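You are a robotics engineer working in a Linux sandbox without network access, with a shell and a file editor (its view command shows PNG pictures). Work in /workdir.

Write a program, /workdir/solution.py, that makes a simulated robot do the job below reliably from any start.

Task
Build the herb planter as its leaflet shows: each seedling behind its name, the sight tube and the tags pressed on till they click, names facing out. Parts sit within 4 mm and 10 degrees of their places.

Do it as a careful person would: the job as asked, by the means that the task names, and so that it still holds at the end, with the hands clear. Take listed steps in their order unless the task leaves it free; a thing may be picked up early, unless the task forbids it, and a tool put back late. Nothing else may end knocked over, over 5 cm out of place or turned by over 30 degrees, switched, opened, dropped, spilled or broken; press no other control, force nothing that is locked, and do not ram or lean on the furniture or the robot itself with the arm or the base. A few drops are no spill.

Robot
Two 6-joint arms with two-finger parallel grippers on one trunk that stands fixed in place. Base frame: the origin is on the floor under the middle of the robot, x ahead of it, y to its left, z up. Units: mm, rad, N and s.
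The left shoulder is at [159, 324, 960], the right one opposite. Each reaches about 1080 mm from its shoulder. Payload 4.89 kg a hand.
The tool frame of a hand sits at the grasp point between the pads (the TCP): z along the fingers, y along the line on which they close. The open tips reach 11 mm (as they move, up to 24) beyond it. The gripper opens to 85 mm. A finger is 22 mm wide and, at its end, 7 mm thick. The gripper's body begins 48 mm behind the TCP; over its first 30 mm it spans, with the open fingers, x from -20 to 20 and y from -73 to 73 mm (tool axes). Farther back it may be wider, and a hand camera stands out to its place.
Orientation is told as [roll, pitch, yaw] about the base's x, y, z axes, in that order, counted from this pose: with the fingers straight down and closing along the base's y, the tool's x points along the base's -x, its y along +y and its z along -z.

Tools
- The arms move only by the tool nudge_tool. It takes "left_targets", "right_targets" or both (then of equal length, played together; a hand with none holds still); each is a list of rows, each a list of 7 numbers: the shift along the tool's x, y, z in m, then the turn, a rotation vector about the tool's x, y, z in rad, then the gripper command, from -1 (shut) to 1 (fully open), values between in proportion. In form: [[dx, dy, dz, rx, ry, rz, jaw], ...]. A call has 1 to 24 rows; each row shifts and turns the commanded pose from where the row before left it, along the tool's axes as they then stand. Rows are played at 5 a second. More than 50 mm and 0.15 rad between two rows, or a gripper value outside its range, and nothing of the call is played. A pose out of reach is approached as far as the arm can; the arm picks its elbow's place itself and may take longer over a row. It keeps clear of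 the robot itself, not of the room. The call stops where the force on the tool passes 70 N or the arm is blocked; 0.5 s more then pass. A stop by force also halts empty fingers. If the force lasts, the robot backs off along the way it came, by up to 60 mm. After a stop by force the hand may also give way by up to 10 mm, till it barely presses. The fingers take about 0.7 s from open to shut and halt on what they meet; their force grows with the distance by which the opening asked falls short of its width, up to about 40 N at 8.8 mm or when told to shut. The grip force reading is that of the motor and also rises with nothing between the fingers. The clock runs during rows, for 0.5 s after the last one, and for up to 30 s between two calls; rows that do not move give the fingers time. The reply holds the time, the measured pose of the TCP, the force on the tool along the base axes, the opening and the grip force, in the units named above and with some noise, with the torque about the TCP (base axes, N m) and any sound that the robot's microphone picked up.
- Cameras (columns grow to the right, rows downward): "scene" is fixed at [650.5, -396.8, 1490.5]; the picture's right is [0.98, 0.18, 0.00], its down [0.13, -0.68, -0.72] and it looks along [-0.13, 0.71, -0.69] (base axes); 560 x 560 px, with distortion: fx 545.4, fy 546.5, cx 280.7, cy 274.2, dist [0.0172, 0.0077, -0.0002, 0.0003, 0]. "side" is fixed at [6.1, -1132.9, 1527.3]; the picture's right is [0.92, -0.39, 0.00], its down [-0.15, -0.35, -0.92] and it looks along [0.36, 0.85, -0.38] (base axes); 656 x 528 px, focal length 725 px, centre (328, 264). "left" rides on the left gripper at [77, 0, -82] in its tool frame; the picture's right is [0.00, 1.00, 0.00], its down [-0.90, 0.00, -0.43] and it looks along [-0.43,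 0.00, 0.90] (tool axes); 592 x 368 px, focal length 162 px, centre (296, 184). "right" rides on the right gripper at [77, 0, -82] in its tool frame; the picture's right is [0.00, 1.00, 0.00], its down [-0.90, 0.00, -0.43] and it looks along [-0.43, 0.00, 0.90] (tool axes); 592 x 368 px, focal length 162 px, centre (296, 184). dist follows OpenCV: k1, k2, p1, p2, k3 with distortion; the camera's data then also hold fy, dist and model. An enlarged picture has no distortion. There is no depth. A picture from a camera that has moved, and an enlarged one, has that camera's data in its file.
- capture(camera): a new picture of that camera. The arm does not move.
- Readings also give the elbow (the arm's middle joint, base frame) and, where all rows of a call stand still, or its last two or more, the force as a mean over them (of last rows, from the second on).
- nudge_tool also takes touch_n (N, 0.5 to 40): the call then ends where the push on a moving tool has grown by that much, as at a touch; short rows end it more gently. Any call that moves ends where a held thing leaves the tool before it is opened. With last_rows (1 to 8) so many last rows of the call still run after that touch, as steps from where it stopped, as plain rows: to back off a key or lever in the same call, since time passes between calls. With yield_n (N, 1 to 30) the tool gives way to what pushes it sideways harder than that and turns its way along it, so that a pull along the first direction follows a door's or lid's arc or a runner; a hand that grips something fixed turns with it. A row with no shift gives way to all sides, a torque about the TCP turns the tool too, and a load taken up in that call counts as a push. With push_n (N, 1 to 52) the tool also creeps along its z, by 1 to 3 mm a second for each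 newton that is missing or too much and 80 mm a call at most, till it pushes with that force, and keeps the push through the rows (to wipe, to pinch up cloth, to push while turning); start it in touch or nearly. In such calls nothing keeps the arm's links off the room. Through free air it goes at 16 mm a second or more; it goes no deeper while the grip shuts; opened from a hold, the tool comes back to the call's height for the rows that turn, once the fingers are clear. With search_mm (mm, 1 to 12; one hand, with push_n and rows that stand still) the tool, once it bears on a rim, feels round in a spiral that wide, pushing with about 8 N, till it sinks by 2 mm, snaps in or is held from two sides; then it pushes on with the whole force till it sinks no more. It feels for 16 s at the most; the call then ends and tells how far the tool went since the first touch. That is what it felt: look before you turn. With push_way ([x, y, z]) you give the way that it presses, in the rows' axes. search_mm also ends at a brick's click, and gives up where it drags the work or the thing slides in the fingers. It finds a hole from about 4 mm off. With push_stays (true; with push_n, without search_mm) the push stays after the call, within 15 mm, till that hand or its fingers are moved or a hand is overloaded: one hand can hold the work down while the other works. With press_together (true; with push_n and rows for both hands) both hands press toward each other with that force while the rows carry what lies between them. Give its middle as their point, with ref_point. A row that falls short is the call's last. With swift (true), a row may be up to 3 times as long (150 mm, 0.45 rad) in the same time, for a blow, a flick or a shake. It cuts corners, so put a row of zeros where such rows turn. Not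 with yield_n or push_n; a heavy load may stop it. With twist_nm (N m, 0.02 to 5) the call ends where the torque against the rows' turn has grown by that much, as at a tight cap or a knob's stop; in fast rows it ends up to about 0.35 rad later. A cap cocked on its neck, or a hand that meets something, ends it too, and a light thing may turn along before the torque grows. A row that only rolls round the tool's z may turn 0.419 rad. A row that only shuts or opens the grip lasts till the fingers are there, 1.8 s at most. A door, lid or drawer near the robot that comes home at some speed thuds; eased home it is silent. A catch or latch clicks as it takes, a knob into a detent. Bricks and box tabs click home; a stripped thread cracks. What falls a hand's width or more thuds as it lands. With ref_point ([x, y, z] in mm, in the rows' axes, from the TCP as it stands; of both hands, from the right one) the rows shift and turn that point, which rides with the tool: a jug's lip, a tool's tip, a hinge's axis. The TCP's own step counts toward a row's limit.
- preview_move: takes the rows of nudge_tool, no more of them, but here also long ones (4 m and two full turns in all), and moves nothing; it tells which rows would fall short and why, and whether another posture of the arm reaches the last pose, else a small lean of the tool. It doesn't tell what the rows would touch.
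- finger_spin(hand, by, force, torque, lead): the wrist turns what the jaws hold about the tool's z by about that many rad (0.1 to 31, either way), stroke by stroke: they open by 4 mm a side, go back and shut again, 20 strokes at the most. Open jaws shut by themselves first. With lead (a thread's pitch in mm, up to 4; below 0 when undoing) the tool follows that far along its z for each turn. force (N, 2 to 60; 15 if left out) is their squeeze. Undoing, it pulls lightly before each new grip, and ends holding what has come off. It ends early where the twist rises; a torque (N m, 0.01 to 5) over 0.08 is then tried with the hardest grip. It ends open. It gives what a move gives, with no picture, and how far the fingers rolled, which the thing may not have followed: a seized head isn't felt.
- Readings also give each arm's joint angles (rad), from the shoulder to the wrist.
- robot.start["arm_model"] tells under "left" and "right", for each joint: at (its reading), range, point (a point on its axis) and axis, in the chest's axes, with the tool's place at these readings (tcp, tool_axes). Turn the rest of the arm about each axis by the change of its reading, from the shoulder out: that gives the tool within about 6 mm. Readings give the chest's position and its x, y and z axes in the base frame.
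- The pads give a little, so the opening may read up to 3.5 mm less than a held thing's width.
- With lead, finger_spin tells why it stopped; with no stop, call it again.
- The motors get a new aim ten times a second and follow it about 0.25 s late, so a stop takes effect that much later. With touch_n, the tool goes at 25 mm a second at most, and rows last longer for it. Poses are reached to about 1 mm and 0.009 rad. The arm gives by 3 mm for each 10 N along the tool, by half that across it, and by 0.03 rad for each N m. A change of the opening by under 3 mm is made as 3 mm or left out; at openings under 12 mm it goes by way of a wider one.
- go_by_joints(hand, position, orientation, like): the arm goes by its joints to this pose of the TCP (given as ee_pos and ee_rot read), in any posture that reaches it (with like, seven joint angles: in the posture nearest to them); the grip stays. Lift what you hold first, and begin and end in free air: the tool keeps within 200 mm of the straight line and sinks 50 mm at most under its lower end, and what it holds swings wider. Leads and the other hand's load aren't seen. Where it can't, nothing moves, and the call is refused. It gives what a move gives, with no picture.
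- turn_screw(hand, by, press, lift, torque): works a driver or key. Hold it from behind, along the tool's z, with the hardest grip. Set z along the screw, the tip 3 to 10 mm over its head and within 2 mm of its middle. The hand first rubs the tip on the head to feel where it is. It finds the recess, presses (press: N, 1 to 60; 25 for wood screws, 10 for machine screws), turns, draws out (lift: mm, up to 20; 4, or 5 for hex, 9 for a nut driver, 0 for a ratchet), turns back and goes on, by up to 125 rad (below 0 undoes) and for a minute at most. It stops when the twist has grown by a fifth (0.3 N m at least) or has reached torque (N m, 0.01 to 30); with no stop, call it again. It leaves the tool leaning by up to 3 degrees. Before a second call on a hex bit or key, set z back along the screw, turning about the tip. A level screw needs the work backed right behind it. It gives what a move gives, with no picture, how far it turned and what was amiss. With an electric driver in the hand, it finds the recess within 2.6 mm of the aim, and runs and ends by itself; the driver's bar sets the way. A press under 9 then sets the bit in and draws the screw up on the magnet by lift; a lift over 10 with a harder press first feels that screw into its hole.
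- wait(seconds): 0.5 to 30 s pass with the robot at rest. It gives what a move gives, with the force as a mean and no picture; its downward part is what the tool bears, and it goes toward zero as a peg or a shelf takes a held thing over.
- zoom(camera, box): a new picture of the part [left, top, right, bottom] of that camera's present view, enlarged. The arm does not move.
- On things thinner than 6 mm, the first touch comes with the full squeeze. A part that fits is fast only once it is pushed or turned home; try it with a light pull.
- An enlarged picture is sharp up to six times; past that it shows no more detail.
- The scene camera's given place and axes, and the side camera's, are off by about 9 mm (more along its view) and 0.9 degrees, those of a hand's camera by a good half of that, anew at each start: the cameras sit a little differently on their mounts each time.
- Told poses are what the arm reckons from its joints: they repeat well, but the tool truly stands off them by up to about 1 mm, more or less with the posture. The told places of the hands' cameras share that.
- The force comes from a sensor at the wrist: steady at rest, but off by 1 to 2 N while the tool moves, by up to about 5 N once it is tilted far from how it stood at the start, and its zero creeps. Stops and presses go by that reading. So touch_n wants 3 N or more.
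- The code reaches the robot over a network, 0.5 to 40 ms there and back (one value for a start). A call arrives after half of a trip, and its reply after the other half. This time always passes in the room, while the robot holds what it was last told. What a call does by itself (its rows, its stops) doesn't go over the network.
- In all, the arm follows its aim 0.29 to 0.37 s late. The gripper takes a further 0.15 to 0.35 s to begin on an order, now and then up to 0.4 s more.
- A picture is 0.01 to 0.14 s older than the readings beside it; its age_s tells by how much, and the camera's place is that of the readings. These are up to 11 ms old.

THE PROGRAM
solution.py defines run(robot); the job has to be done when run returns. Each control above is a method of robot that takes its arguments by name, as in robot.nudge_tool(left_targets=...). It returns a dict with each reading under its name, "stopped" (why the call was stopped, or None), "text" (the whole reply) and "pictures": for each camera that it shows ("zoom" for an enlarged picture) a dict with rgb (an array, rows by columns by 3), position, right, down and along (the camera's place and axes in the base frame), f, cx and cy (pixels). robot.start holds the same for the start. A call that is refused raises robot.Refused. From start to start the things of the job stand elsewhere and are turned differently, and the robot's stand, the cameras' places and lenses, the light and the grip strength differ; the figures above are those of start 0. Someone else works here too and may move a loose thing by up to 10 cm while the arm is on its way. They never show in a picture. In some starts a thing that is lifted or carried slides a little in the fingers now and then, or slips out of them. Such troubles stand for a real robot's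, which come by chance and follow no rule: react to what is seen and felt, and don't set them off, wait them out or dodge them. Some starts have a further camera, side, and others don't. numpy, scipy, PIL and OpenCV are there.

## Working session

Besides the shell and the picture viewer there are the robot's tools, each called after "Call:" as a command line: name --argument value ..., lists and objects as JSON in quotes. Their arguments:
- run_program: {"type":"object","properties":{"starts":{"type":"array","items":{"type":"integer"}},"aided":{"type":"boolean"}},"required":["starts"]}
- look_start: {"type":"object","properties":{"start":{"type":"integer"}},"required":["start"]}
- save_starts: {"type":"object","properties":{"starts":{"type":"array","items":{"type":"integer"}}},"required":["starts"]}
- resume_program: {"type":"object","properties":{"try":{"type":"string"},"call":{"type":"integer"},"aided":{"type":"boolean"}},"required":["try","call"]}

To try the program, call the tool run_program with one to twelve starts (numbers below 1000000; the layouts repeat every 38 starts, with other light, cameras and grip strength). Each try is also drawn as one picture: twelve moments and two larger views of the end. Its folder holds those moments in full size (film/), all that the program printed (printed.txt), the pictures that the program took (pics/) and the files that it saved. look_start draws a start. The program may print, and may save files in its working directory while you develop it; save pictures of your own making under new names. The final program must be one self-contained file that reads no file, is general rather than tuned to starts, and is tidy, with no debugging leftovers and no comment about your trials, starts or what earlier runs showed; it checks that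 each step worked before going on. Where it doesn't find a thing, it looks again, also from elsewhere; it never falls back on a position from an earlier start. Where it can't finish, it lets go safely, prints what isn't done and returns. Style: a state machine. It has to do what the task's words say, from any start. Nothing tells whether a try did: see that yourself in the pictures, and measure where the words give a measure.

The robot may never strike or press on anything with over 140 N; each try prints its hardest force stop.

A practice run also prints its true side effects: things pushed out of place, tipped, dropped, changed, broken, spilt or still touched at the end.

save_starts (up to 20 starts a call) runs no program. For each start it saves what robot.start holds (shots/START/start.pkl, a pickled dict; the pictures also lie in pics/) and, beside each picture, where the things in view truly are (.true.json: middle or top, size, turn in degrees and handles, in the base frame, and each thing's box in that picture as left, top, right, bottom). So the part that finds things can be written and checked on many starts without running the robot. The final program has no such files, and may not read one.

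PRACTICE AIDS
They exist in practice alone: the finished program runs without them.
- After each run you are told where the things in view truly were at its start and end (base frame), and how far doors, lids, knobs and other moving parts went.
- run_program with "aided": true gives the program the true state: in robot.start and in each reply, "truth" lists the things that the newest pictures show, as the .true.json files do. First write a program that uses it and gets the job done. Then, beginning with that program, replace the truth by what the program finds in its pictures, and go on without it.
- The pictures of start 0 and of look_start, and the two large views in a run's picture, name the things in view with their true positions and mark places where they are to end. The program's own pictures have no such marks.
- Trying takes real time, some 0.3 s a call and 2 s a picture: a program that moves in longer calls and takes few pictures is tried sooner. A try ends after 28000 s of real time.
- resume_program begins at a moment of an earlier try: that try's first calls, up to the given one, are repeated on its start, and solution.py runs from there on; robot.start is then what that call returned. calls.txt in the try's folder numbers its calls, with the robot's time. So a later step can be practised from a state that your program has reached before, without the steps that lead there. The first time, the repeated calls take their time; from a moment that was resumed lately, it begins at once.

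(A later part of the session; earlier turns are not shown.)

View /workdir/v/a.png

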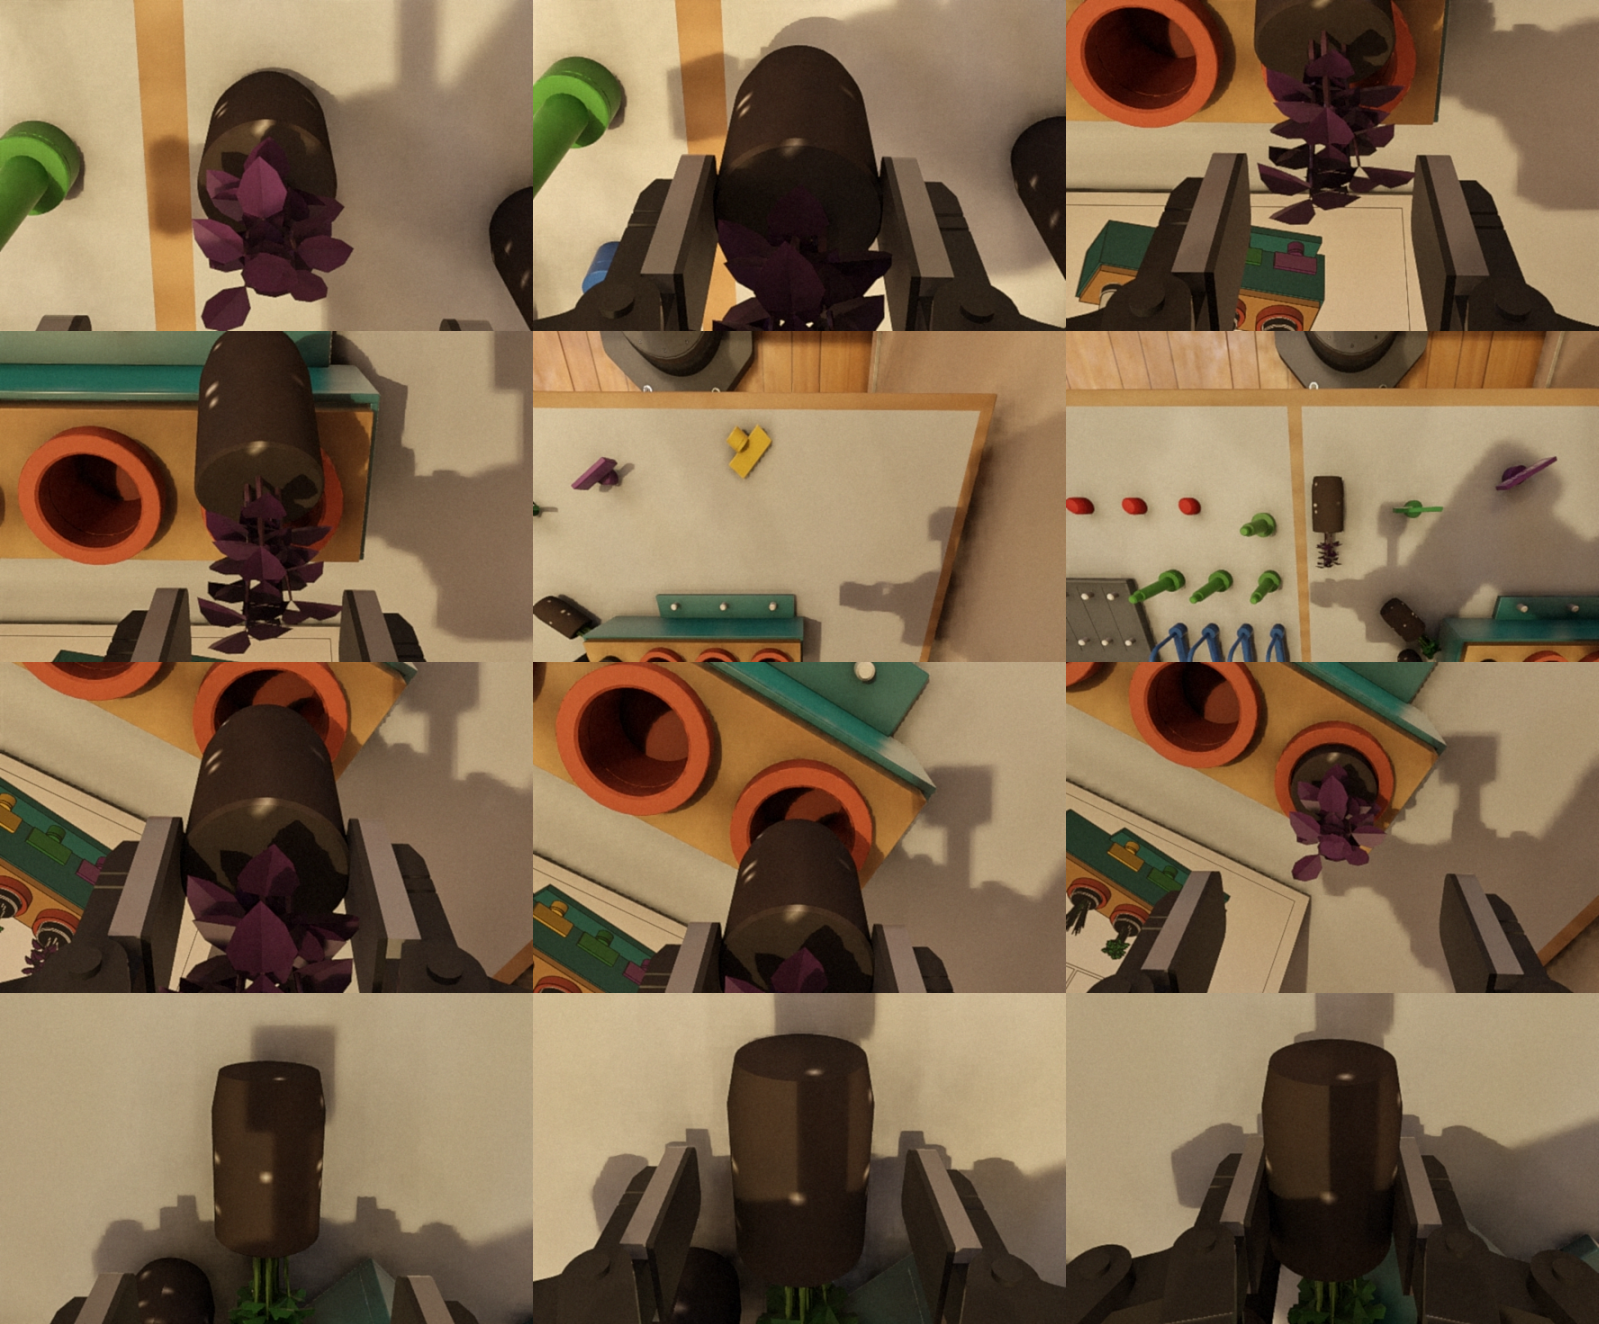

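```bash
cd /workdir && cat src/c_vision.py
```

```text
# -------------------------------------------------------------------- seeing

def ramp(value, zero, one):
    return np.clip((value - zero) / (one - zero), 0, 1)


# How much a pixel looks like a colour, from log(R/G), log(B/G) and the log of its
# brightness, all taken relative to the table top.
COLOURS = {
    "teal": lambda r, b, l: ramp(r, -0.03, -0.12) * ramp(b, -0.42, -0.28) * ramp(b, 0.6, 0.4),
    "green": lambda r, b, l: ramp(r, -0.04, -0.16) * ramp(b, -0.2, -0.36),
    "wood": lambda r, b, l: ramp(b, -0.16, -0.28) * ramp(b, -0.72, -0.58) * ramp(r, 0.03, 0.1) * ramp(r, 0.55, 0.42)
    * ramp(l, -1.7, -1.2),
    "yellow": lambda r, b, l: ramp(b + 0.8 * r, -0.33, -0.46) * ramp(r, -0.12, -0.02) * ramp(r, 0.5, 0.38)
    * ramp(l, -2.3, -1.8),
    "purple": lambda r, b, l: ramp(r, 0.13, 0.27) * ramp(b, 0.04, 0.18) * ramp(l, -2.4, -1.9),
    "clay": lambda r, b, l: ramp(r, 0.38, 0.58) * ramp(b, 0.05, -0.2),
    "red": lambda r, b, l: ramp(r, 0.35, 0.7) * ramp(b + 0.1 * r, -0.36, -0.22) * ramp(b, 0.25, 0.1),
    "dark": lambda r, b, l: ramp(l - np.maximum(ndimage.grey_closing(l, 61), 0), -0.7, -1.25) * ramp(r, -0.16, -0.02)
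    * ramp(r, 0.55, 0.38),
    "pale": lambda r, b, l: ramp(np.abs(r - 0.04), 0.2, 0.12) * ramp(np.abs(b), 0.27, 0.17) * ramp(l, -1.2, -0.85),
    "print": lambda r, b, l: np.max([ramp(l - ndimage.grey_closing(l, 61), -0.25, -0.55), ramp(r, -0.03, -0.15),
                                     ramp(b, -0.2, -0.4)], 0),
}


def sample(image, pixels):
    """Bilinear samples of an image at an array of (column, row) places."""
    flat = pixels.reshape(-1, 2).astype(np.float32)
    padded = np.vstack([flat, np.zeros((-len(flat) % 512, 2), np.float32)]).reshape(-1, 512, 2)
    values = cv2.remap(image, padded, None, cv2.INTER_LINEAR, borderMode=cv2.BORDER_REPLICATE)
    return values.reshape(-1, *image.shape[2:])[:len(flat)].reshape(pixels.shape[:-1] + image.shape[2:])


class Camera:
    """What is learnt about the hand camera: its place on the mount, its colour cast and its exposure."""

    def __init__(self):
        self.mount = np.eye(4)
        self.white = np.ones(3)     # how the table top shows
        self.excess = np.ones(3)    # how many times too bright for the camera it is

    def develop(self, raw):
        """Gives an overexposed picture back the depth of its dark parts and the warmth of its clipped ones."""
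        level, clipped = np.maximum(raw, 2) / self.white, ramp(raw, 235, 250)
        lost = np.interp(level[..., 1:2] / level[..., 2:], (1, 1.55, 4.8), (0, 0.5, 0.1)) * ramp(self.excess[0], 1, 2.9)
        warmth = np.exp(lost * clipped[..., :1] * clipped * (1, 0.43, 0))
        return (raw * warmth / self.excess ** np.maximum(1 - level.min(2, keepdims=True), 0)).astype(np.float32)


class View:
    """One picture of the hand camera."""

    def __init__(self, picture, camera, opening):
        self.camera, self.opening = camera, opening
        self.raw = picture["rgb"].astype(np.float32)
        self.size = np.array(self.raw.shape[1::-1])
        self.focus, self.centre = picture["f"], np.array([picture["cx"], picture["cy"]]) - 0.5
        self.told = shift(*picture["position"])
        axes = np.stack([picture["right"], picture["down"], picture["along"]], 1)
        self.told[:3, :3] = Rotation.from_matrix(axes).as_matrix()
        self.tool = self.told @ inverse(CAMERA_IN_TOOL)
        self.tints, self.fingers = {}, None

    def rgb(self):
        return cv2.GaussianBlur(self.camera.develop(self.raw), (0, 0), 0.7)

    def log(self):
        return np.log(cv2.GaussianBlur(self.rgb, (0, 0), 0.5) / self.camera.white + 0.04).astype(np.float32)

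    @property
    def pose(self):
        return self.told @ self.camera.mount

    def project(self, points):
        """The pixels of points and how many pixels a millimetre takes there."""
        local = apply(inverse(self.pose), points)
        scale = self.focus / np.maximum(local[..., 2], 5.0)
        return local[..., :2] * scale[..., None] + self.centre, scale

    def ground(self, pixels, level):
        """Where the rays of pixels meet a level."""
        pose = self.pose
        rays = np.c_[(pixels - self.centre) / self.focus, np.ones(len(pixels))] @ pose[:3, :3].T
        return pose[:3, 3] + rays * ((level - pose[2, 3]) / np.minimum(rays[:, 2:], -1e-3))

    def tint(self, colour):
        if colour not in self.tints:
            red, green, blue = self.log.transpose(2, 0, 1)
            self.tints[colour] = COLOURS[colour](red - green, blue - green, np.log(np.exp(self.log).mean(2)))
        return self.tints[colour]

    def cover(self, solids, grow=0.0):
        """A mask of convex solids, each given by its vertices, grown by some millimetres."""
        mask = np.zeros(self.raw.shape[:2], np.uint8)
        for vertices in solids:
            pixels, scale = self.project(vertices)
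            if scale.min() < self.focus / 6:
                hull = cv2.convexHull(np.round(np.clip(pixels, -9000, 9000)).astype(np.int32))
                cv2.fillConvexPoly(mask, hull, 1)
                if grow:
                    cv2.polylines(mask, [hull], True, 1, int(np.clip(2 * grow * scale.min(), 1, 60)))
        return mask

    def shows(self, pixels):
        """Which pixels lie in the picture, clear of the fingers."""
        if self.fingers is None:
            self.fingers = self.cover([apply(self.tool, solid) for solid in hand_solids(self.opening)], 1.0)
        inside = ((pixels > 3) & (pixels < self.size - 4)).all(-1)
        index = np.clip(np.round(pixels), 0, self.size - 1).astype(int)
        return inside & (self.fingers[index[..., 1], index[..., 0]] == 0)

    def sees(self, points, others):
        """Which points have none of some parts between them and the camera."""
        toward = self.pose[:3, 3] - points
        toward /= np.linalg.norm(toward, axis=1, keepdims=True)
        rays = (points[:, None] + np.arange(4, 170, 4.0)[:, None] * toward[:, None]).reshape(-1, 3)
        hit = np.zeros(len(rays), bool)
        for other in others:
            near = ((rays - other.middle) ** 2).sum(1) < (other.shape.extent + 2) ** 2
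            if near.any():
                hit[near] |= other.gap(rays[near]) < 1.2
        return ~hit.reshape(len(points), -1).any(1)


def trace(view, vertices, pose, spacing):
    """Points along the outline of a convex solid, in its own frame, and their outward normals in the picture."""
    pixels, scale = view.project(apply(pose, vertices))
    start = cv2.convexHull(pixels.astype(np.float32), returnPoints=False)[:, 0]
    end = np.roll(start, -1)
    sides = pixels[end] - pixels[start]
    lengths = np.maximum(np.linalg.norm(sides, axis=1), 1e-9)
    way = np.r_[0, np.cumsum(lengths)]
    marks = np.linspace(0, way[-1], int(np.clip(way[-1] / max(spacing * scale.mean(), 2), 16, 300)), endpoint=False)
    side = np.searchsorted(way, marks, "right") - 1
    share = ((marks - way[side]) / lengths[side])[:, None]
    normals = sides[side][:, ::-1] * (1, -1) / lengths[side][:, None]
    return vertices[start[side]] * (1 - share) + vertices[end[side]] * share, normals


def outlines(view, shape, pose, spacing, rims=False, others=()):
    """The visible edges of a shape, as a list of (points, normals, colour inside or None)."""
    edges = []
    eye = apply(inverse(pose), view.pose[:3, 3])
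    sources = [(piece, piece.vertices) for piece in shape.pieces if piece.colour]
    if rims:
        sources += [(None, rim) for rim in shape.rims if eye[2] > rim[0, 2] + 20]
    for piece, vertices in sources:
        points, normals = trace(view, vertices, pose, spacing)
        keep = np.ones(len(points), bool)
        pixels = view.project(apply(pose, points))[0]
        for other in shape.pieces:
            in_front = np.linalg.norm(other.vertices.mean(0) - eye) < np.linalg.norm(vertices.mean(0) - eye)
            if other is not piece and (other.colour == piece.colour or in_front if piece else other is FOLIAGE):
                hull = cv2.convexHull(view.project(apply(pose, other.vertices))[0].astype(np.float32))[:, 0]
                sides = np.roll(hull, -1, 0) - hull
                offsets = pixels[:, None] - hull
                depth = (sides[:, 0] * offsets[..., 1] - sides[:, 1] * offsets[..., 0])
                keep &= (depth / np.maximum(np.linalg.norm(sides, axis=1), 1e-9)).min(1) < -1.5
        screens = [*others, Part("trough", pose)] if shape is SHAPES["trough"] and not piece else others
        keep &= ((pixels > -60) & (pixels < view.size + 60)).all(1) | (not rims)
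        if len(screens) and keep.any():
            keep[keep] = view.sees(apply(pose, points[keep]), screens)
        if keep.any():
            colour = piece.colour if piece and piece.colour in COLOURS else None
            edges.append((points[keep], normals[keep], colour))
    return edges


def match(view, shape, pose, offsets, slack, others=()):
    """How well the shape's outline borders its colour when shifted by each offset; nan where it isn't in view."""
    total, seen, count = np.zeros(len(offsets)), np.zeros(len(offsets)), 0
    for points, normals, colour in outlines(view, shape, pose, max(3.0, shape.extent / 12), False, others):
        if colour:
            pixels, scale = view.project(apply(pose, points) + offsets[:, None])
            step = normals * np.maximum(slack * scale, 1.5)[..., None]
            inner = normals * np.maximum(min(slack, 2.2) * scale, 1.5)[..., None] if shape.extent < 100 else step
            visible = view.shows(pixels + step) & view.shows(pixels - inner)
            tint = view.tint(colour)
            total += ((sample(tint, pixels - inner) - sample(tint, pixels + step)) * visible).sum(1)
            seen += visible.sum(1)
            count += len(points)
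    score = total / np.maximum(seen, 1)
    if shape.holes and not len(others):
        pixels = view.project(apply(pose, [(hole.x, hole.y, 5) for hole in shape.holes]) + offsets[:, None])[0]
        score -= (sample(view.tint(shape.colour), pixels) * view.shows(pixels)).mean(1) / 2
    return np.where(seen > max(0.4 * count, 6), score, np.nan)


def edge_count(view, shape, pose, offsets, slack, spacing, others=()):
    """For each offset: how many points on the shape's edges lie on an edge in the picture, and how many are in view."""
    total, seen = np.zeros(len(offsets)), np.zeros(len(offsets))
    for points, normals, colour in outlines(view, shape, pose, spacing, True, others):
        pixels, scale = view.project(apply(pose, points) + offsets[:, None])
        step = normals * np.maximum(slack * scale, 1.2)[..., None]
        visible = view.shows(pixels + step) & view.shows(pixels - step)
        jump = sample(view.log, pixels + step) - sample(view.log, pixels - step)
        edge = ramp(np.linalg.norm(jump, axis=2), 0.08, shape.contrast)
        if colour:
            inside = sample(view.tint(colour), pixels - 2.5 * step)
            if colour == "dark":        # a glossy black may shine, but stays darker than the table
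                inside = np.maximum(inside, ramp(jump.mean(2), 0.25, 0.5))
            edge *= 0.2 + 0.8 * inside
        else:                           # a white edge can't show where the picture is blown out
            visible &= (sample(view.raw, pixels).min(2) < 235) | (edge > 0.5)
        total += (edge * visible).sum(1)
        seen += visible.sum(1)
    return total, seen


def sharpness(view, shape, pose, offsets, slack, others=()):
    """Like match, but finer: the share of all of the shape's edges that lie on an edge in the picture."""
    total, seen = edge_count(view, shape, pose, offsets, slack, min(3.0, shape.extent / 15), others)
    return np.where(seen >= 12, total / np.maximum(seen, max(0.8 * seen.max(), 1)), np.nan)


def grid(radius, step):
    line = np.arange(-round(radius / step), round(radius / step) + 1) * step
    return np.array([(x, y, 0.0) for x in line for y in line])


def search(views, shape, poses, offsets, slack, others=()):
    """The best of some poses, each tried at all offsets, and its score: the mean of its best views."""
    best, judge = (-1.0, poses[0]), match if slack > 1 else sharpness
    for pose in poses:
        scores = np.array([judge(view, shape, pose, offsets, slack, others) for view in views])
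        ranked = -np.sort(-scores, 0)[:3]
        count = np.isfinite(ranked).sum(0)
        doubt = np.where(count < min(2, len(views)), 0.15, 0.0)
        score = np.nansum(ranked, 0) / np.maximum(count, 1) - doubt
        index = score.argmax()
        if score[index] > best[0]:
            best = (score[index], shift(*offsets[index]) @ pose)
    return best


def evidence(views, part, others=(), slack=0.8):
    """The share of a part's edges that the pictures show where its pose puts them."""
    return search(views, part.shape, [part.pose], np.zeros((1, 3)), slack, others)[0]


def confirm(views, part, others):
    """Whether a part is seen at its pose. Other things' edges can look like a wick's, so its colour counts too."""
    part.score, needed = evidence(views, part, others), part.shape.seen if part.upright else 0.45
    if part.score <= needed or part.kind != "wick":
        return part.score > needed
    points, shades = 0.7 * part.outline + 0.3 * part.middle, []
    for view in views:
        pixels = view.project(points)[0]
        shades += list(sample(view.tint("dark"), pixels)[view.shows(pixels) & view.sees(points, others)])
    return sum(shades) > 0.3 * len(shades)


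def hidden(view, part, others):
    """Whether much of a part lies behind other parts or the fingers, or beyond the picture."""
    whole = sum(len(points) for points, _, _ in outlines(view, part.shape, part.pose, 1.5))
    clear = outlines(view, part.shape, part.pose, 1.5, False, [other for other in others if other is not part])
    return sum(view.shows(view.project(apply(part.pose, points))[0]).sum() for points, _, _ in clear) < 0.4 * whole


def find_edges(view, part, reach, others):
    """Pairs each outline point with the clearest edge within reach mm across it."""
    found = []
    spacing, others = min(2.5, part.shape.extent / 25), [other for other in others if other is not part]
    for points, normals, colour in outlines(view, part.shape, part.pose, spacing, reach <= 1.5, others):
        pixels, scale = view.project(apply(part.pose, points))
        margin = normals * (0.6 * scale[:, None] + 1)
        keep = view.shows(pixels + margin) & view.shows(pixels - margin)
        if keep.sum() < 3 or (colour is None and reach > 1.5):
            continue
        points, normals, pixels, scale = points[keep], normals[keep], pixels[keep], scale[keep]
        half = int(np.clip(2 * reach * np.median(scale), 3, 90))
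        steps = np.arange(-half - 6, half + 7) / 2
        line = pixels[:, None] + normals[:, None] * steps[:, None]
        profile = sample(view.rgb, line) / view.camera.white
        slope = np.linalg.norm(profile[:, 8:-4] - profile[:, 4:-8], axis=2)
        contrast = slope / (np.linalg.norm(profile[:, 8:-4] + profile[:, 4:-8], axis=2) / 2 + 0.15)
        border = np.ones(slope.shape)
        if colour:
            tint = sample(view.tint(colour), line)
            border = np.clip(tint[:, :-12] - tint[:, 12:] if reach > 1.5 else 0.3 + tint[:, :-12], 0.02, 1)
        peak = np.zeros(slope.shape, bool)
        peak[:, 1:-1] = (slope[:, 1:-1] >= slope[:, :-2]) & (slope[:, 1:-1] > slope[:, 2:])
        nearness = 1 - 0.3 * np.abs(steps[6:-6]) / steps[-7]
        merit = np.sqrt(contrast) * border * peak * view.shows(line[:, 6:-6]) * nearness
        rows, index = np.arange(len(points)), np.clip(merit.argmax(1), 1, slope.shape[1] - 2)
        before, top, after = (slope[rows, index + k] for k in (-1, 0, 1))
        fine = np.clip((before - after) / (2 * np.minimum(before - 2 * top + after, -1e-6)), -0.5, 0.5)
        targets = pixels + normals * (steps[6:-6][index] + fine / 2)[:, None]
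        weights = ramp(contrast[rows, index], 0.025, 0.12) * ramp(border[rows, index], 0.05, 0.5) * (merit.max(1) > 0)
        found.append((points, normals, targets, weights, np.full(len(points), colour is not None)))
    return [np.concatenate(column) for column in zip(*found)]


def fit(views, parts, place, spread, reaches, others=()):
    """Fits outlines to edges. place(x) sets the poses from the unknowns x, whose likely sizes are spread.

    Returns x and the share of the coloured outline that lies on an edge in the end."""
    spread = np.asarray(spread, float)
    x, share = np.zeros(len(spread)), 0.0
    place(x)
    for reach in reaches:
        pairs = [(view, part, find_edges(view, part, reach, others)) for view in views for part in parts]
        pairs = [pair for pair in pairs if pair[2]]
        if not pairs:
            return x, 0.0
        weights, coloured = (np.concatenate([edges[k] for _, _, edges in pairs]) for k in (3, 4))

        def errors(values):
            place(values)
            rows = []
            for view, part, (points, normals, targets, _, _) in pairs:
                pixels, scale = view.project(apply(part.pose, points))
                rows.append(((pixels - targets) * normals).sum(1) / scale)
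            return np.concatenate(rows)

        error = errors(x)
        slopes = np.stack([(errors(x + 1e-3 * spread * e) - error) / 1e-3 for e in np.eye(len(x))], 1)
        change = np.zeros(len(x))
        for width in reach * np.array([1.0, 0.6, 0.4, 0.25, 0.25]):
            trust = 0.5 * weights / (1 + ((error + slopes @ change) / width) ** 2) ** 2
            weighted = slopes.T * trust
            change = -np.linalg.solve(weighted @ slopes + np.eye(len(x)), weighted @ error + x / spread)
        x = x + change * spread
        share = float(((np.abs(errors(x)) < 0.7) & (weights > 0.3))[coloured].mean()) if coloured.any() else 0.0
    return x, share


def turn_about(part, pose, dx, dy, dz=0.0, yaw=0.0, roll=0.0, pitch=0.0):
    """A pose shifted along the base's axes and turned about them through the part's middle."""
    middle = apply(pose, part.shape.middle)
    return shift(*(middle + (dx, dy, dz))) @ spin(roll, pitch, yaw) @ shift(*-middle) @ pose


def refine(views, part, others=(), reaches=(3, 2, 1.2, 1.0), rise=0.01, tilt=1e-6):
    """Fits a resting part's place and heading, and its height and slant as far as it may rise and tilt."""
    start = part.pose

    def place(x):
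        part.pose = turn_about(part, start, *x)

    fit(views, [part], place, (10, 10, rise, 0.3 if part.headed else 1e-6, tilt, tilt), reaches, others)


def calibrate(views, camera, parts, level):
    """Finds the camera's place on its mount and the table's height from views of the same parts."""
    starts = [part.pose for part in parts]

    def place(x):
        camera.mount = shift(*x[:3]) @ spin(*x[3:6])
        for k, (part, start) in enumerate(zip(parts, starts)):
            dx, dy, yaw = x[7 + 3 * k:10 + 3 * k]
            part.pose = turn_about(part, start, dx, dy, x[6], yaw)

    spread = [6] * 3 + [0.015] * 3 + [1] + [20, 20, 0.1] * len(parts)
    x, share = fit(views, parts, place, spread, (20, 14, 9, 6, 4, 2.5, 1.5, 1.2, 1.0, 1.0), parts)
    return level + x[6], share


def track(views, part, others, radius=8, turn=10, rise=0.01):
    """Finds a part again close to where it is thought to be; tells whether it is there."""
    others = [other for other in others if other is not part]
    count = int(np.ceil(rad(turn) * part.shape.extent / 1.5)) if part.headed else 0
    poses = [turn_about(part, part.pose, 0, 0, 0, rad(turn) * k / max(count, 1)) for k in range(-count, count + 1)]
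    found = Part(part.kind, search(views, part.shape, poses, grid(radius, 0.8), 0.8, others)[1])
    refine(views, found, others, (1.3, 1.0, 0.8), rise)
    there = confirm(views, found, others)
    part.pose, part.score = found.pose if there else part.pose, found.score
    return there


def plug_shows(view, seedling, others):
    """Whether the top of a seedling's plug is seen where its pose puts it, under its leaves."""
    offsets = np.array([(x, y, z) for x in (-0.8, 0, 0.8) for y in (-0.8, 0, 0.8) for z in (-2, 0, 1.5)])
    others = [other for other in others if other is not seedling]
    total, seen = edge_count(view, seedling.shape, seedling.pose, offsets, 0.8, 1.0, others)
    seedling.score = (total / np.maximum(seen, 12)).max()
    return seedling.score > 0.5 and foliage([view], seedling).max() > 0.12


def in_hand(view, part, held, others):
    """Where a part sits in the fingers, as its pose in the tool's frame; None if that isn't seen.

    It was last known at held, and may have slid or swung between the pads since; the less, the likelier."""
    tool, found = view.tool, Part(part.kind, None)
    if part.kind == "wick":
        found.shape = part.shape.squeezed(held[1, :3], view.opening + 0.25)
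    others = [other for other in others if other is not part]
    pivot = tool @ shift(z=tip_reach(view.opening) - 8)
    down = np.cross(tool[:3, 1], np.cross(-UP, tool[:3, 1]))
    slides = np.array([(side, across, depth) for side in (0, -0.7, 0.7) for across in np.arange(-2.4, 2.5, 0.8)
                       for depth in np.arange(-4.8, 15, 0.8)])
    offsets = slides @ [tool[:3, 1], np.cross(tool[:3, 1], down), down]
    expected = max(edge_count(view, found.shape, tool @ held, np.zeros((1, 3)), 0.5, 1.5, others)[1][0], 25)

    def place(x):
        found.pose = shift(z=x[0]) @ pivot @ shift(x[1], x[2]) @ spin(*x[3:]) @ inverse(pivot) @ start

    for swings in ((0, 2, 4, 7, 10, 14, 19), range(22, 70, 4)):
        best, start = -np.inf, None
        for angle in {*swings, *(-swing for swing in swings)}:
            pose = pivot @ spin(y=rad(angle)) @ inverse(pivot) @ tool @ held
            total, seen = edge_count(view, found.shape, pose, offsets, 0.5, 1.5, others)
            change = np.linalg.norm(slides * (1, 2.5, 1), axis=1) + 0.7 * abs(angle)
            merits = total / np.maximum(seen, 0.9 * expected) - 0.045 * np.sqrt(change)
            if merits.max() > best:
                best, start = merits.max(), shift(*offsets[merits.argmax()]) @ pose
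        fit([view], [found], place, (1.5, 0.25, 0.7, 0.002, 0.02, 0.002), (1.3, 1.0, 0.8), others)
        there, part.score = confirm([view], found, others), found.score
        if there and part.score > (0.7 if swings[0] else 0.53):
            return inverse(tool) @ found.pose
    found.pose = tool @ held        # in front of something of its own colour it shows only faintly
    return held if part.kind != "wick" and evidence([view], found, others) > 0.3 else None


def lettering(view, tag, others):
    """Which face of a tag the camera sees, -1 or 1 along its y, and how much of it is white print (None if hidden)."""
    face = np.sign(apply(inverse(tag.pose), view.pose[:3, 3])[1])
    x, z = np.meshgrid(np.arange(-18, 18, 0.3), np.arange(18, 30, 0.3))
    points = apply(tag.pose, np.stack([x, np.full(x.shape, 2.3 * face), z], -1))
    pixels = view.project(points)[0]
    weakest = (sample(view.rgb, pixels) / view.camera.white).min(-1).astype(np.float32) + 0.05
    ground = cv2.morphologyEx(weakest, cv2.MORPH_OPEN, np.ones((13, 13)))
    seen = view.shows(pixels) & view.sees(points.reshape(-1, 3), [p for p in others if p is not tag]).reshape(x.shape)
    return face, float((weakest / ground > 1.3)[seen].mean()) if seen.mean() > 0.5 else None
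```

```bash
cd /workdir && cat src/b_kit.py; cat dev.py
```

```text
# ------------------------------------------------------------------- the kit
# A part's frame lies in the middle of its foot, with z up. On the trough and the
# deck x points to the float's end; the shelf and the names are on the -y side.

STATIONS = (-94.0, -28.0, 38.0)     # pegs and holes along the trough
GAUGE = 102.0                       # the float's ring and the deck's bushing
SHELF_PEGS = -55.0
FLOOR, POT_FOOT, DECK_FOOT, RIM, DECK_TOP = 7.8, 32.8, 58.0, 63.5, 71.3     # heights in the planter
HERBS = ("basil", "coriander", "chive")
TAGS = ("purple tag", "green tag", "yellow tag")
FOLIAGE = Round(None, (8, 55), (22, 72), (22, 102))


class Shape:
    """What a kind of part looks like and how it can rest on the table."""

    def __init__(self, pieces, rims=(), holes=(), lying=(), round_=True, body=None, snags=(), contrast=0.5, seen=0.4):
        self.pieces = pieces        # convex solids; those with no colour only hide things
        self.body = body or pieces  # convex solids that block the robot and its sight
        self.snags = list(snags)    # further ones that only the fingers need to mind
        self.contrast = contrast    # the step in log colour at which one of its edges counts in full
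        self.seen = seen            # standing, it is there if this share of its edges shows
        self.rims = rims            # further convex outlines that show from above, by their corners
        self.holes = holes          # round solids that are cut out of the body
        self.lying = [rad(a) for a in lying]
        self.round = round_
        self.solid = np.vstack([p.vertices for p in pieces if p.colour])
        self.middle = np.array([0, 0, self.solid[:, 2].max() / 2])
        corners = np.vstack([p.vertices for p in pieces])
        self.extent = np.linalg.norm(corners - self.middle, axis=1).max()
        self.colour = next(p.colour for p in pieces if p.colour)
        self.skin = np.vstack([p.skin() for p in self.body])

    def resting(self, x, y, level, yaw=0.0, tip=0.0):
        """The pose with the middle over (x, y), tipped about its x, lying on that level."""
        pose = shift(x, y) @ spin(z=yaw) @ spin(x=tip) @ shift(*-self.middle)
        return shift(z=level - apply(pose, self.solid)[:, 2].min()) @ pose

    def squeezed(self, way, width):
        """A copy that is pressed to a width along a direction."""
        other, loss = copy.deepcopy(self), max(0, 1 - width / np.ptp(self.solid @ way))
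        for vertices in [piece.vertices for piece in other.pieces] + other.rims:
            vertices -= loss * np.outer((vertices - self.middle) @ way, way)
        return other


def trough_walls(thickness, height):
    length, width = (-134.7, 134.7), (-34.7, 34.7)
    sides = [Block(None, length, y, (0, height)) for y in ((-34.7, thickness - 34.7), (34.7 - thickness, 34.7))]
    ends = [Block(None, x, width, (0, height)) for x in ((-134.7, thickness - 134.7), (134.7 - thickness, 134.7))]
    return sides + ends


def trough_shape():
    box = Block("teal", (-134.7, 134.7), (-34.7, 34.7), (0, RIM))
    floor = Block(None, (-134.7, 134.7), (-34.7, 34.7), (0, 7.5))
    shelf = Block("teal", (-122.1, 65.8), (-67.8, -34.7), (0, 8))
    mouth = np.array([(-131.5, -31.5, RIM), (131.5, -31.5, RIM), (131.5, 31.5, RIM), (-131.5, 31.5, RIM)])
    places = [(x, y, foot, top) for x in STATIONS for y, foot, top in ((0, FLOOR, 25), (SHELF_PEGS, 8, 20.8))]
    tips = [circle(2.7, top, x, y) for x, y, _, top in places]
    pegs = [np.vstack([circle(4, foot, x, y), circle(4, top - 2, x, y), circle(2.7, top, x, y)])
            for x, y, foot, top in places]
    snags = [Round(None, (4, 0), (4, top), x=x, y=y) for x, y, _, top in places]
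    snags += [Round(None, (17, 0), (17, 14), x=GAUGE), floor, *trough_walls(6.6, DECK_FOOT)]
    return Shape([box, shelf], rims=[mouth, *pegs, *tips, circle(13.6, 14, GAUGE), circle(17, 14, GAUGE)],
                 round_=False, body=[*trough_walls(3.2, RIM), shelf], snags=snags)


def deck_shape():
    board = Block("wood", (-130.9, 130.9), (-30.9, 30.9), (0, 13.3))
    bushing = Round(None, (8.5, 13.3), (8.5, 22.3), x=GAUGE)
    rims = [circle(22.4, 13.3, x) for x in STATIONS] + [circle(8.5, 22.3, GAUGE), circle(5.3, 22.3, GAUGE)]
    holes = [Round(None, (22.4, -30), (22.4, 40), x=x) for x in STATIONS]
    return Shape([board, bushing], rims=rims, holes=holes, round_=False, seen=0.6)


def tag_shape(colour):
    socket, plate = Round(colour, (9.5, 0), (9.5, 14.2)), Block(colour, (-24.5, 24.5), (-2.3, 2.3), (14.5, 33.8))
    return Shape([socket, plate], lying=[108], round_=False)


SEEDLING = Shape([Round("dark", (15.5, 0), (17.8, 11), (17.8, 55)), FOLIAGE], rims=[circle(17.8, 55)], lying=[90])
SHAPES = {
    "trough": trough_shape(),
    "deck": deck_shape(),
    "wick": Shape([Round("dark", (10.9, 0), (10.9, 24.9))], rims=[circle(4.4, 24.9), circle(10.9, 24.9)],
                  lying=[90], seen=0.72),
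    "float": Shape([Round("red", (3.3, 20.3), (3.3, 84.5)), Round("white", (13, 0), (13, 20.3))],
                   lying=[90, 98.5], contrast=0.2),
    "tube": Shape([Round("dark", (13.4, 0), (13.4, 9.3)), Round("dark", (12.2, 40.4), (12.2, 45.8))],
                  rims=[circle(13.4, 9.3), circle(12.2, 45.8)], lying=[91.7],
                  body=[Round(None, (13.4, 0), (13.4, 45.8))]),
    "pot": Shape([Round("clay", (20.8, 0), (22.5, 39.1)), Round("clay", (25.9, 39.1), (25.9, 49.7))],
                 rims=[circle(18.65, 49.7), circle(25.9, 49.7)], lying=[82.6]),
    **{herb: SEEDLING for herb in HERBS},
    **{tag: tag_shape(tag.split()[0]) for tag in TAGS},
}
KIT = {"wick": 3, "float": 1, "deck": 1, "tube": 1, "pot": 3, **{kind: 1 for kind in HERBS + TAGS}}


def family(kind):
    return "seedling" if kind in HERBS else kind.split()[-1]


class Part:
    def __init__(self, kind, pose, score=1.0):
        self.kind, self.shape, self.pose, self.score = kind, SHAPES[kind], pose, score
        self.read = False       # whether it is known on which face a tag bears its name

    @property
    def middle(self):
        return apply(self.pose, self.shape.middle)

    @property
    def upright(self):
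        return self.pose[2, 2] > 0.9

    @property
    def headed(self):
        """Whether it matters which way it is turned on the table."""
        return not (self.shape.round and abs(self.pose[2, 2]) > 0.9)

    @property
    def end_for_end(self):
        return self.pose @ shift(*self.shape.middle) @ spin(y=np.pi) @ shift(*-self.shape.middle)

    @property
    def outline(self):
        return apply(self.pose, self.shape.solid)

    def distance(self, points):
        local = apply(inverse(self.pose), points)
        return np.min([piece.distance(local) for piece in self.shape.pieces], 0)

    def gap(self, points, snags=False):
        local = apply(inverse(self.pose), points)
        solid = np.min([piece.distance(local) for piece in self.shape.body + self.shape.snags * snags], 0)
        return np.max([solid, *(-hole.distance(local) for hole in self.shape.holes)], 0)


# ------------------------------------------------------------------ the hand

TOOL_DOWN = np.diag([-1.0, 1.0, -1.0, 1.0])
CAMERA_IN_TOOL = shift(77, 0, -82) @ spin(y=rad(-25.53)) @ spin(z=np.pi / 2)
CAMERA_SIZE = np.array([592.0, 368.0])
CAMERA_FOCUS = 161.6
FULL_OPENING = 85.0


def tip_reach(opening):
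    """How far the fingertips reach beyond the TCP; they swing on links."""
    return np.sqrt(57.5 ** 2 - (opening / 2 - 5.7) ** 2) - 33.2


def finger_links(opening):
    """The bars of one finger as (y, z) of both ends, half thickness and half width."""
    y, tip = opening / 2, tip_reach(opening)
    knuckle = np.interp(opening, (0, 36, 60, 85), (56.6, 62, 64, 63.7)), np.interp(opening, (0, 85), (-63, -89))
    return [((y + 3.5, tip - 3.5), (y + 3.5, tip - 36), 3.5, 11),
            ((y + 10, tip - 10), (y + 10, tip - 40), 3.5, 7),
            ((y + 8.5, tip - 45), (y + 27, tip - 51), 6, 14),
            ((y + 27, tip - 51), knuckle, 6, 14),
            ((y + 8.5, tip - 45), (13.3, -79), 6, 19.5)]


def hand_solids(opening):
    """Convex pieces of the fingers and the palm in the tool's frame."""
    solids = [Block(None, (-20, 20), (-30, 30), (-75, -48)).vertices]
    for *ends, thick, wide in finger_links(opening):
        bar = np.array([(x, y + dy, z + dz) for y, z in ends for x in (-wide, wide)
                        for dy in (-thick, thick) for dz in (-thick, thick)])
        solids += [bar, bar * (1, -1, 1)]
    return solids


@functools.lru_cache(None)
def hand_balls(opening):
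    """Rows of (x, y, z, radius) that fill the gripper and its camera, in the tool's frame."""
    balls = [(x, opening / 2 + y, tip_reach(opening), 0) for x in (-11, 11) for y in (0, 7)]
    for start, end, thick, wide in finger_links(opening):
        along = np.linspace(start, end, int(np.hypot(*np.subtract(end, start)) / (1.8 * thick)) + 2)
        across = np.linspace(thick - wide, wide - thick, int((wide - thick) / (1.1 * thick)) + 2)
        balls += [(x, y, z, thick) for y, z in along for x in across]
    balls += [(0, 12, -66, 20), (0, 15, -100, 32), (-43, 7, -95, 16), (-43, 7, -110, 16)]
    balls += [(x, -y, z, r) for x, y, z, r in balls]
    return np.array(balls + [(0, 0, -122, 40), (50, 0, -112, 13), (77, 0, -100, 21)], float)
import pickle, time, traceback
LOG=None
def angle_between(a,b): return float(np.arccos(np.clip(np.dot(a,b),-1,1)))
def P(*a): print(*a,file=LOG,flush=True)
EXPOSE=lambda s,rgb:rgb
class Spy:
    """records everything that the robot returns"""
    def __init__(s,robot): s.r=robot;s.start=robot.start;s.Refused=robot.Refused;s.truth=[];s.n=0;s.pics=0;s.job=None;s.meta=[]
    def __getattr__(s,name):
        f=getattr(s.r,name)
        def call(**kw):
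            r=f(**kw);s.n+=1
            if name in('capture','zoom'):
                s.truth=r.get('truth') or [];p=list(r['pictures'].values())[-1] if name=='capture' else r['pictures']['zoom'];j=s.job
                p['rgb']=EXPOSE(s,p['rgb']);cv2.imwrite('p%03d.png'%s.pics,p['rgb'][...,::-1])
                s.meta.append(dict(pic={k:v for k,v in p.items() if k!='rgb'},width=j.arm.width,truth=s.truth,call=s.n,state=j.now,mount=j.camera.mount,white=j.camera.white,excess=j.camera.excess,
                    parts=[(q.kind,q.pose) for q in j.parts],held=j.held,tool=j.arm.tool(),room=j.room and (j.room.front,j.room.left,j.room.level,j.room.leaflet),
                    part=j.parts.index(j.move.part) if isinstance(j.move,Move) and j.move.part in j.parts else None,seated={STEPS.index(k):j.parts.index(q) for k,q in j.seated.items()}))
                s.pics+=1
            elif name=='nudge_tool':
                ex=[l for l in r['text'].split('\n') if l.startswith(('heard','the left','the right'))]
                if r['stopped'] or ex or 'push_n' in kw:
                    st=(r['stopped'] or '').replace('the force on the tool changed by as much as was asked','TOUCH').split(': ',1)[-1].split('; the comm')[0]
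                    j=s.job;z=''
                    if j.held is not None and j.move.goal is not None:
                        T=shift(*r['left_ee_pos']);T[:3,:3]=Rotation.from_euler('xyz',r['left_ee_rot']).as_matrix()
                        z='off %s'%((T@TOOL_DOWN@j.held)[:3,3]-j.move.goal[:3,3]).round(1)
                    P('     #%d'%s.n,{k:v for k,v in kw.items() if k in('touch_n','push_n','search_mm')},st,ex,z,'F',r['left_contact_force'],'w',r['left_opening'])
            return r
        return call
def err(spy,part):
    c=[true_part(t) for t in spy.truth if kind_of(t['name'])==part.kind]
    if not c: return ''
    q=min(c,key=lambda q:np.linalg.norm(q.middle-part.middle));s='err %s'%(part.middle-q.middle).round(1)
    if not part.shape.round or not part.upright: s+=' a%.1f'%np.degrees(angle_between(part.pose[:3,0 if part.upright else 2],q.pose[:3,0 if part.upright else 2]))
    return s
_track,_in_hand,_lettering=track,in_hand,lettering
def track(views,part,others,*a,**k):
    b=part.middle;ok=_track(views,part,others,*a,**k)
    if (len(views)==1 or not ok) and SPY.job.now!='inspect': P('     p%d track'%(SPY.pics-1),part.kind,'%.2f'%part.score,'moved',(part.middle-b).round(1),err(SPY,part))
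    return ok
def in_hand(view,part,held,others):
    h=_in_hand(view,part,held,others)
    if h is None: P('     p%d in_hand NONE %.2f'%(SPY.pics-1,part.score),err(SPY,Part(part.kind,view.tool@held)))
    else: P('     p%d in_hand %.2f d'%(SPY.pics-1,part.score),(apply(h,part.shape.middle)-apply(held,part.shape.middle)).round(1),np.degrees(rotation_vector(h@inverse(held))).round(1),'y%.1f w%.1f'%(apply(h,part.shape.middle)[1],view.opening),err(SPY,Part(part.kind,view.tool@h)))
    return h
def lettering(view,tag,o):
    r=_lettering(view,tag,o);P('     lettering',r);return r
class DevJob(Job):
    now='start'
    def report(s,text):
        P('** %.0f s'%s.arm.reading['time'],text)
        import sys
        e=sys.exc_info()[1]
        if e is not None and not isinstance(e,Setback): P(traceback.format_exc())
_next=Planner.next_move
def _nm(s,*a):
    t=time.process_time();m=_next(s,*a);t='cpu %.1f'%(time.process_time()-t)
    if isinstance(m,Move):
        G=m.part.pose@m.grasp;D=m.goal@m.grasp
        P('  plan #%d'%SPY.n,m.part.kind,m.part.middle[:2].round(),'final' if m.final else 'ROUGH' if m.rough else 'stage','tilt %.0f>%.0f open %.0f merit %.1f'%(np.degrees(np.arccos(min(1,-G[2,2]))),np.degrees(np.arccos(min(1,-D[2,2]))),m.opening,m.merit),t)
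    elif m: P('  plan #%d shove %.0f'%(SPY.n,m.way),t)
    return m
Planner.next_move=_nm
_hidden=hidden
def hidden(view,part,others):
    h=_hidden(view,part,others)
    if SPY.job.now!='inspect': P('     hidden?',part.kind,h)
    return h
def _wrap(name):
    f=getattr(Job,name)
    def g(s,*a):
        s.now=name;r=f(s,*a)
        if name=='survey':
            P('  room',s.room.front,s.room.left,'%.1f'%s.room.level,s.room.leaflet[:2,3].round(1),'%.1f'%np.degrees(heading(s.room.leaflet[:3,0])),'mount',s.camera.mount[:3,3].round(1),(100*rotation_vector(s.camera.mount)).round(2),'missing',[k for k,v in s.missing.items() if v],'white',s.camera.white.round(),s.camera.excess.round(2))
        if name=='slide_leaflet': P('  leaflet at',(inverse(s.room.leaflet_home)@s.room.leaflet)[:2,3].round(1),'%.1f'%np.degrees(heading(s.room.leaflet[:3,0])),'way %.0f'%s.move.way)
        if name=='inspect' and hasattr(s,'inspected'): P('  inspect',' '.join(k[:4]+':'+''.join('+' if a else 'h' if h else '-' for a,h in v) for k,v in s.inspected))
        if name=='insert' and r==s.carry: P('** miss',s.step.kind)
        return r
    g.__name__=name;setattr(DevJob,name,g)
SNAP={}
def _choose(s):
    SNAP[SPY.n]=dict(parts=[(q.kind,q.pose) for q in s.parts],room=(s.room.front,s.room.left,s.room.level,s.room.leaflet),mount=s.camera.mount,white=s.camera.white,excess=s.camera.excess,
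        seated={STEPS.index(k):s.parts.index(q) for k,q in s.seated.items()},opening=s.arm.opening,home=s.room.leaflet_home)
    return Job.choose(s)
_choose.__name__='choose';DevJob.choose=_choose
def _park(s):
    import os
    if s.arm.reading['time']<1: return Job.park(s)
    d,n=open('/workdir/resume.txt').read().split();m=pickle.load(open('/workdir/runs/%s/snap.pkl'%d,'rb'))[int(n)];SPY.n=int(n)
    s.room=Room(*m['room'][:3]);s.room.leaflet=m['room'][3];s.room.leaflet_home=m.get('home',s.room.leaflet);s.parts[:]=[Part(*p) for p in m['parts']];s.trough=s.parts[0];s.planner=Planner(s.room,s.parts)
    s.camera.mount,s.camera.white,s.arm.opening=m['mount'],m['white'],m['opening'];s.camera.excess=m.get('excess',np.ones(3));s.seated={STEPS[k]:s.parts[i] for k,i in m['seated'].items()}
    return s.choose
_park.__name__='park';DevJob.park=_park
_plug=plug_shows
def plug_shows(view,p,others):
    ok=_plug(view,p,others);SPY.job.now=='inspect' or P('     plug %.2f'%p.score,foliage([view],p).round(2),err(SPY,p));return ok
for _n in 'survey search approach grasp carry aim insert set_down release recover finish read_tag slide_leaflet put_back take_stock search_closely'.split(): _wrap(_n)
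_ff=find_fallen
def find_fallen(views,room,kind,place,others,mi):
    t=time.process_time();p=_ff(views,room,kind,place,others,mi)
    P('  fallen? p%d..%d'%(SPY.pics-len(views),SPY.pics-1),kind,place[:2].round(),p and '%.2f at %s tilt %.0f %s'%(p.score,p.middle.round(),np.degrees(np.arccos(p.pose[2,2])),err(SPY,p)),'cpu %.0f'%(time.process_time()-t));return p
_fp=find_parts
_ex=examine
def examine(views,p,others):
    ok=_ex(views,p,others);P('  examine p%d'%(SPY.pics-1),p.kind,ok,'%.2f'%p.score,p.middle.round(),err(SPY,p));return ok
def find_parts(views,room,wanted,fixed,mi):
    r=_fp(views,room,wanted,fixed,mi);n=sum(wanted.values())
    P('  sweep',[k for k,v in wanted.items() if v] if n<6 else '%d of %d'%(len(r),n),[(p.kind,round(float(p.score),2),p.middle.round().tolist()) for p in r if n<6 or p.score<SURE])
    return r
def run(robot):
    global LOG,SPY
    LOG=open('log.txt','w');SPY=Spy(robot);job=SPY.job=DevJob(SPY);t0=time.time()
    try: job.run()
    except Exception: P(traceback.format_exc());print('CRASH')
    pickle.dump(SNAP,open('snap.pkl','wb'));pickle.dump(SPY.meta,open('meta.pkl','wb'))
    print('done',len(job.seated),'real %.0f cpu %.0f'%(time.time()-t0,time.process_time()))
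```

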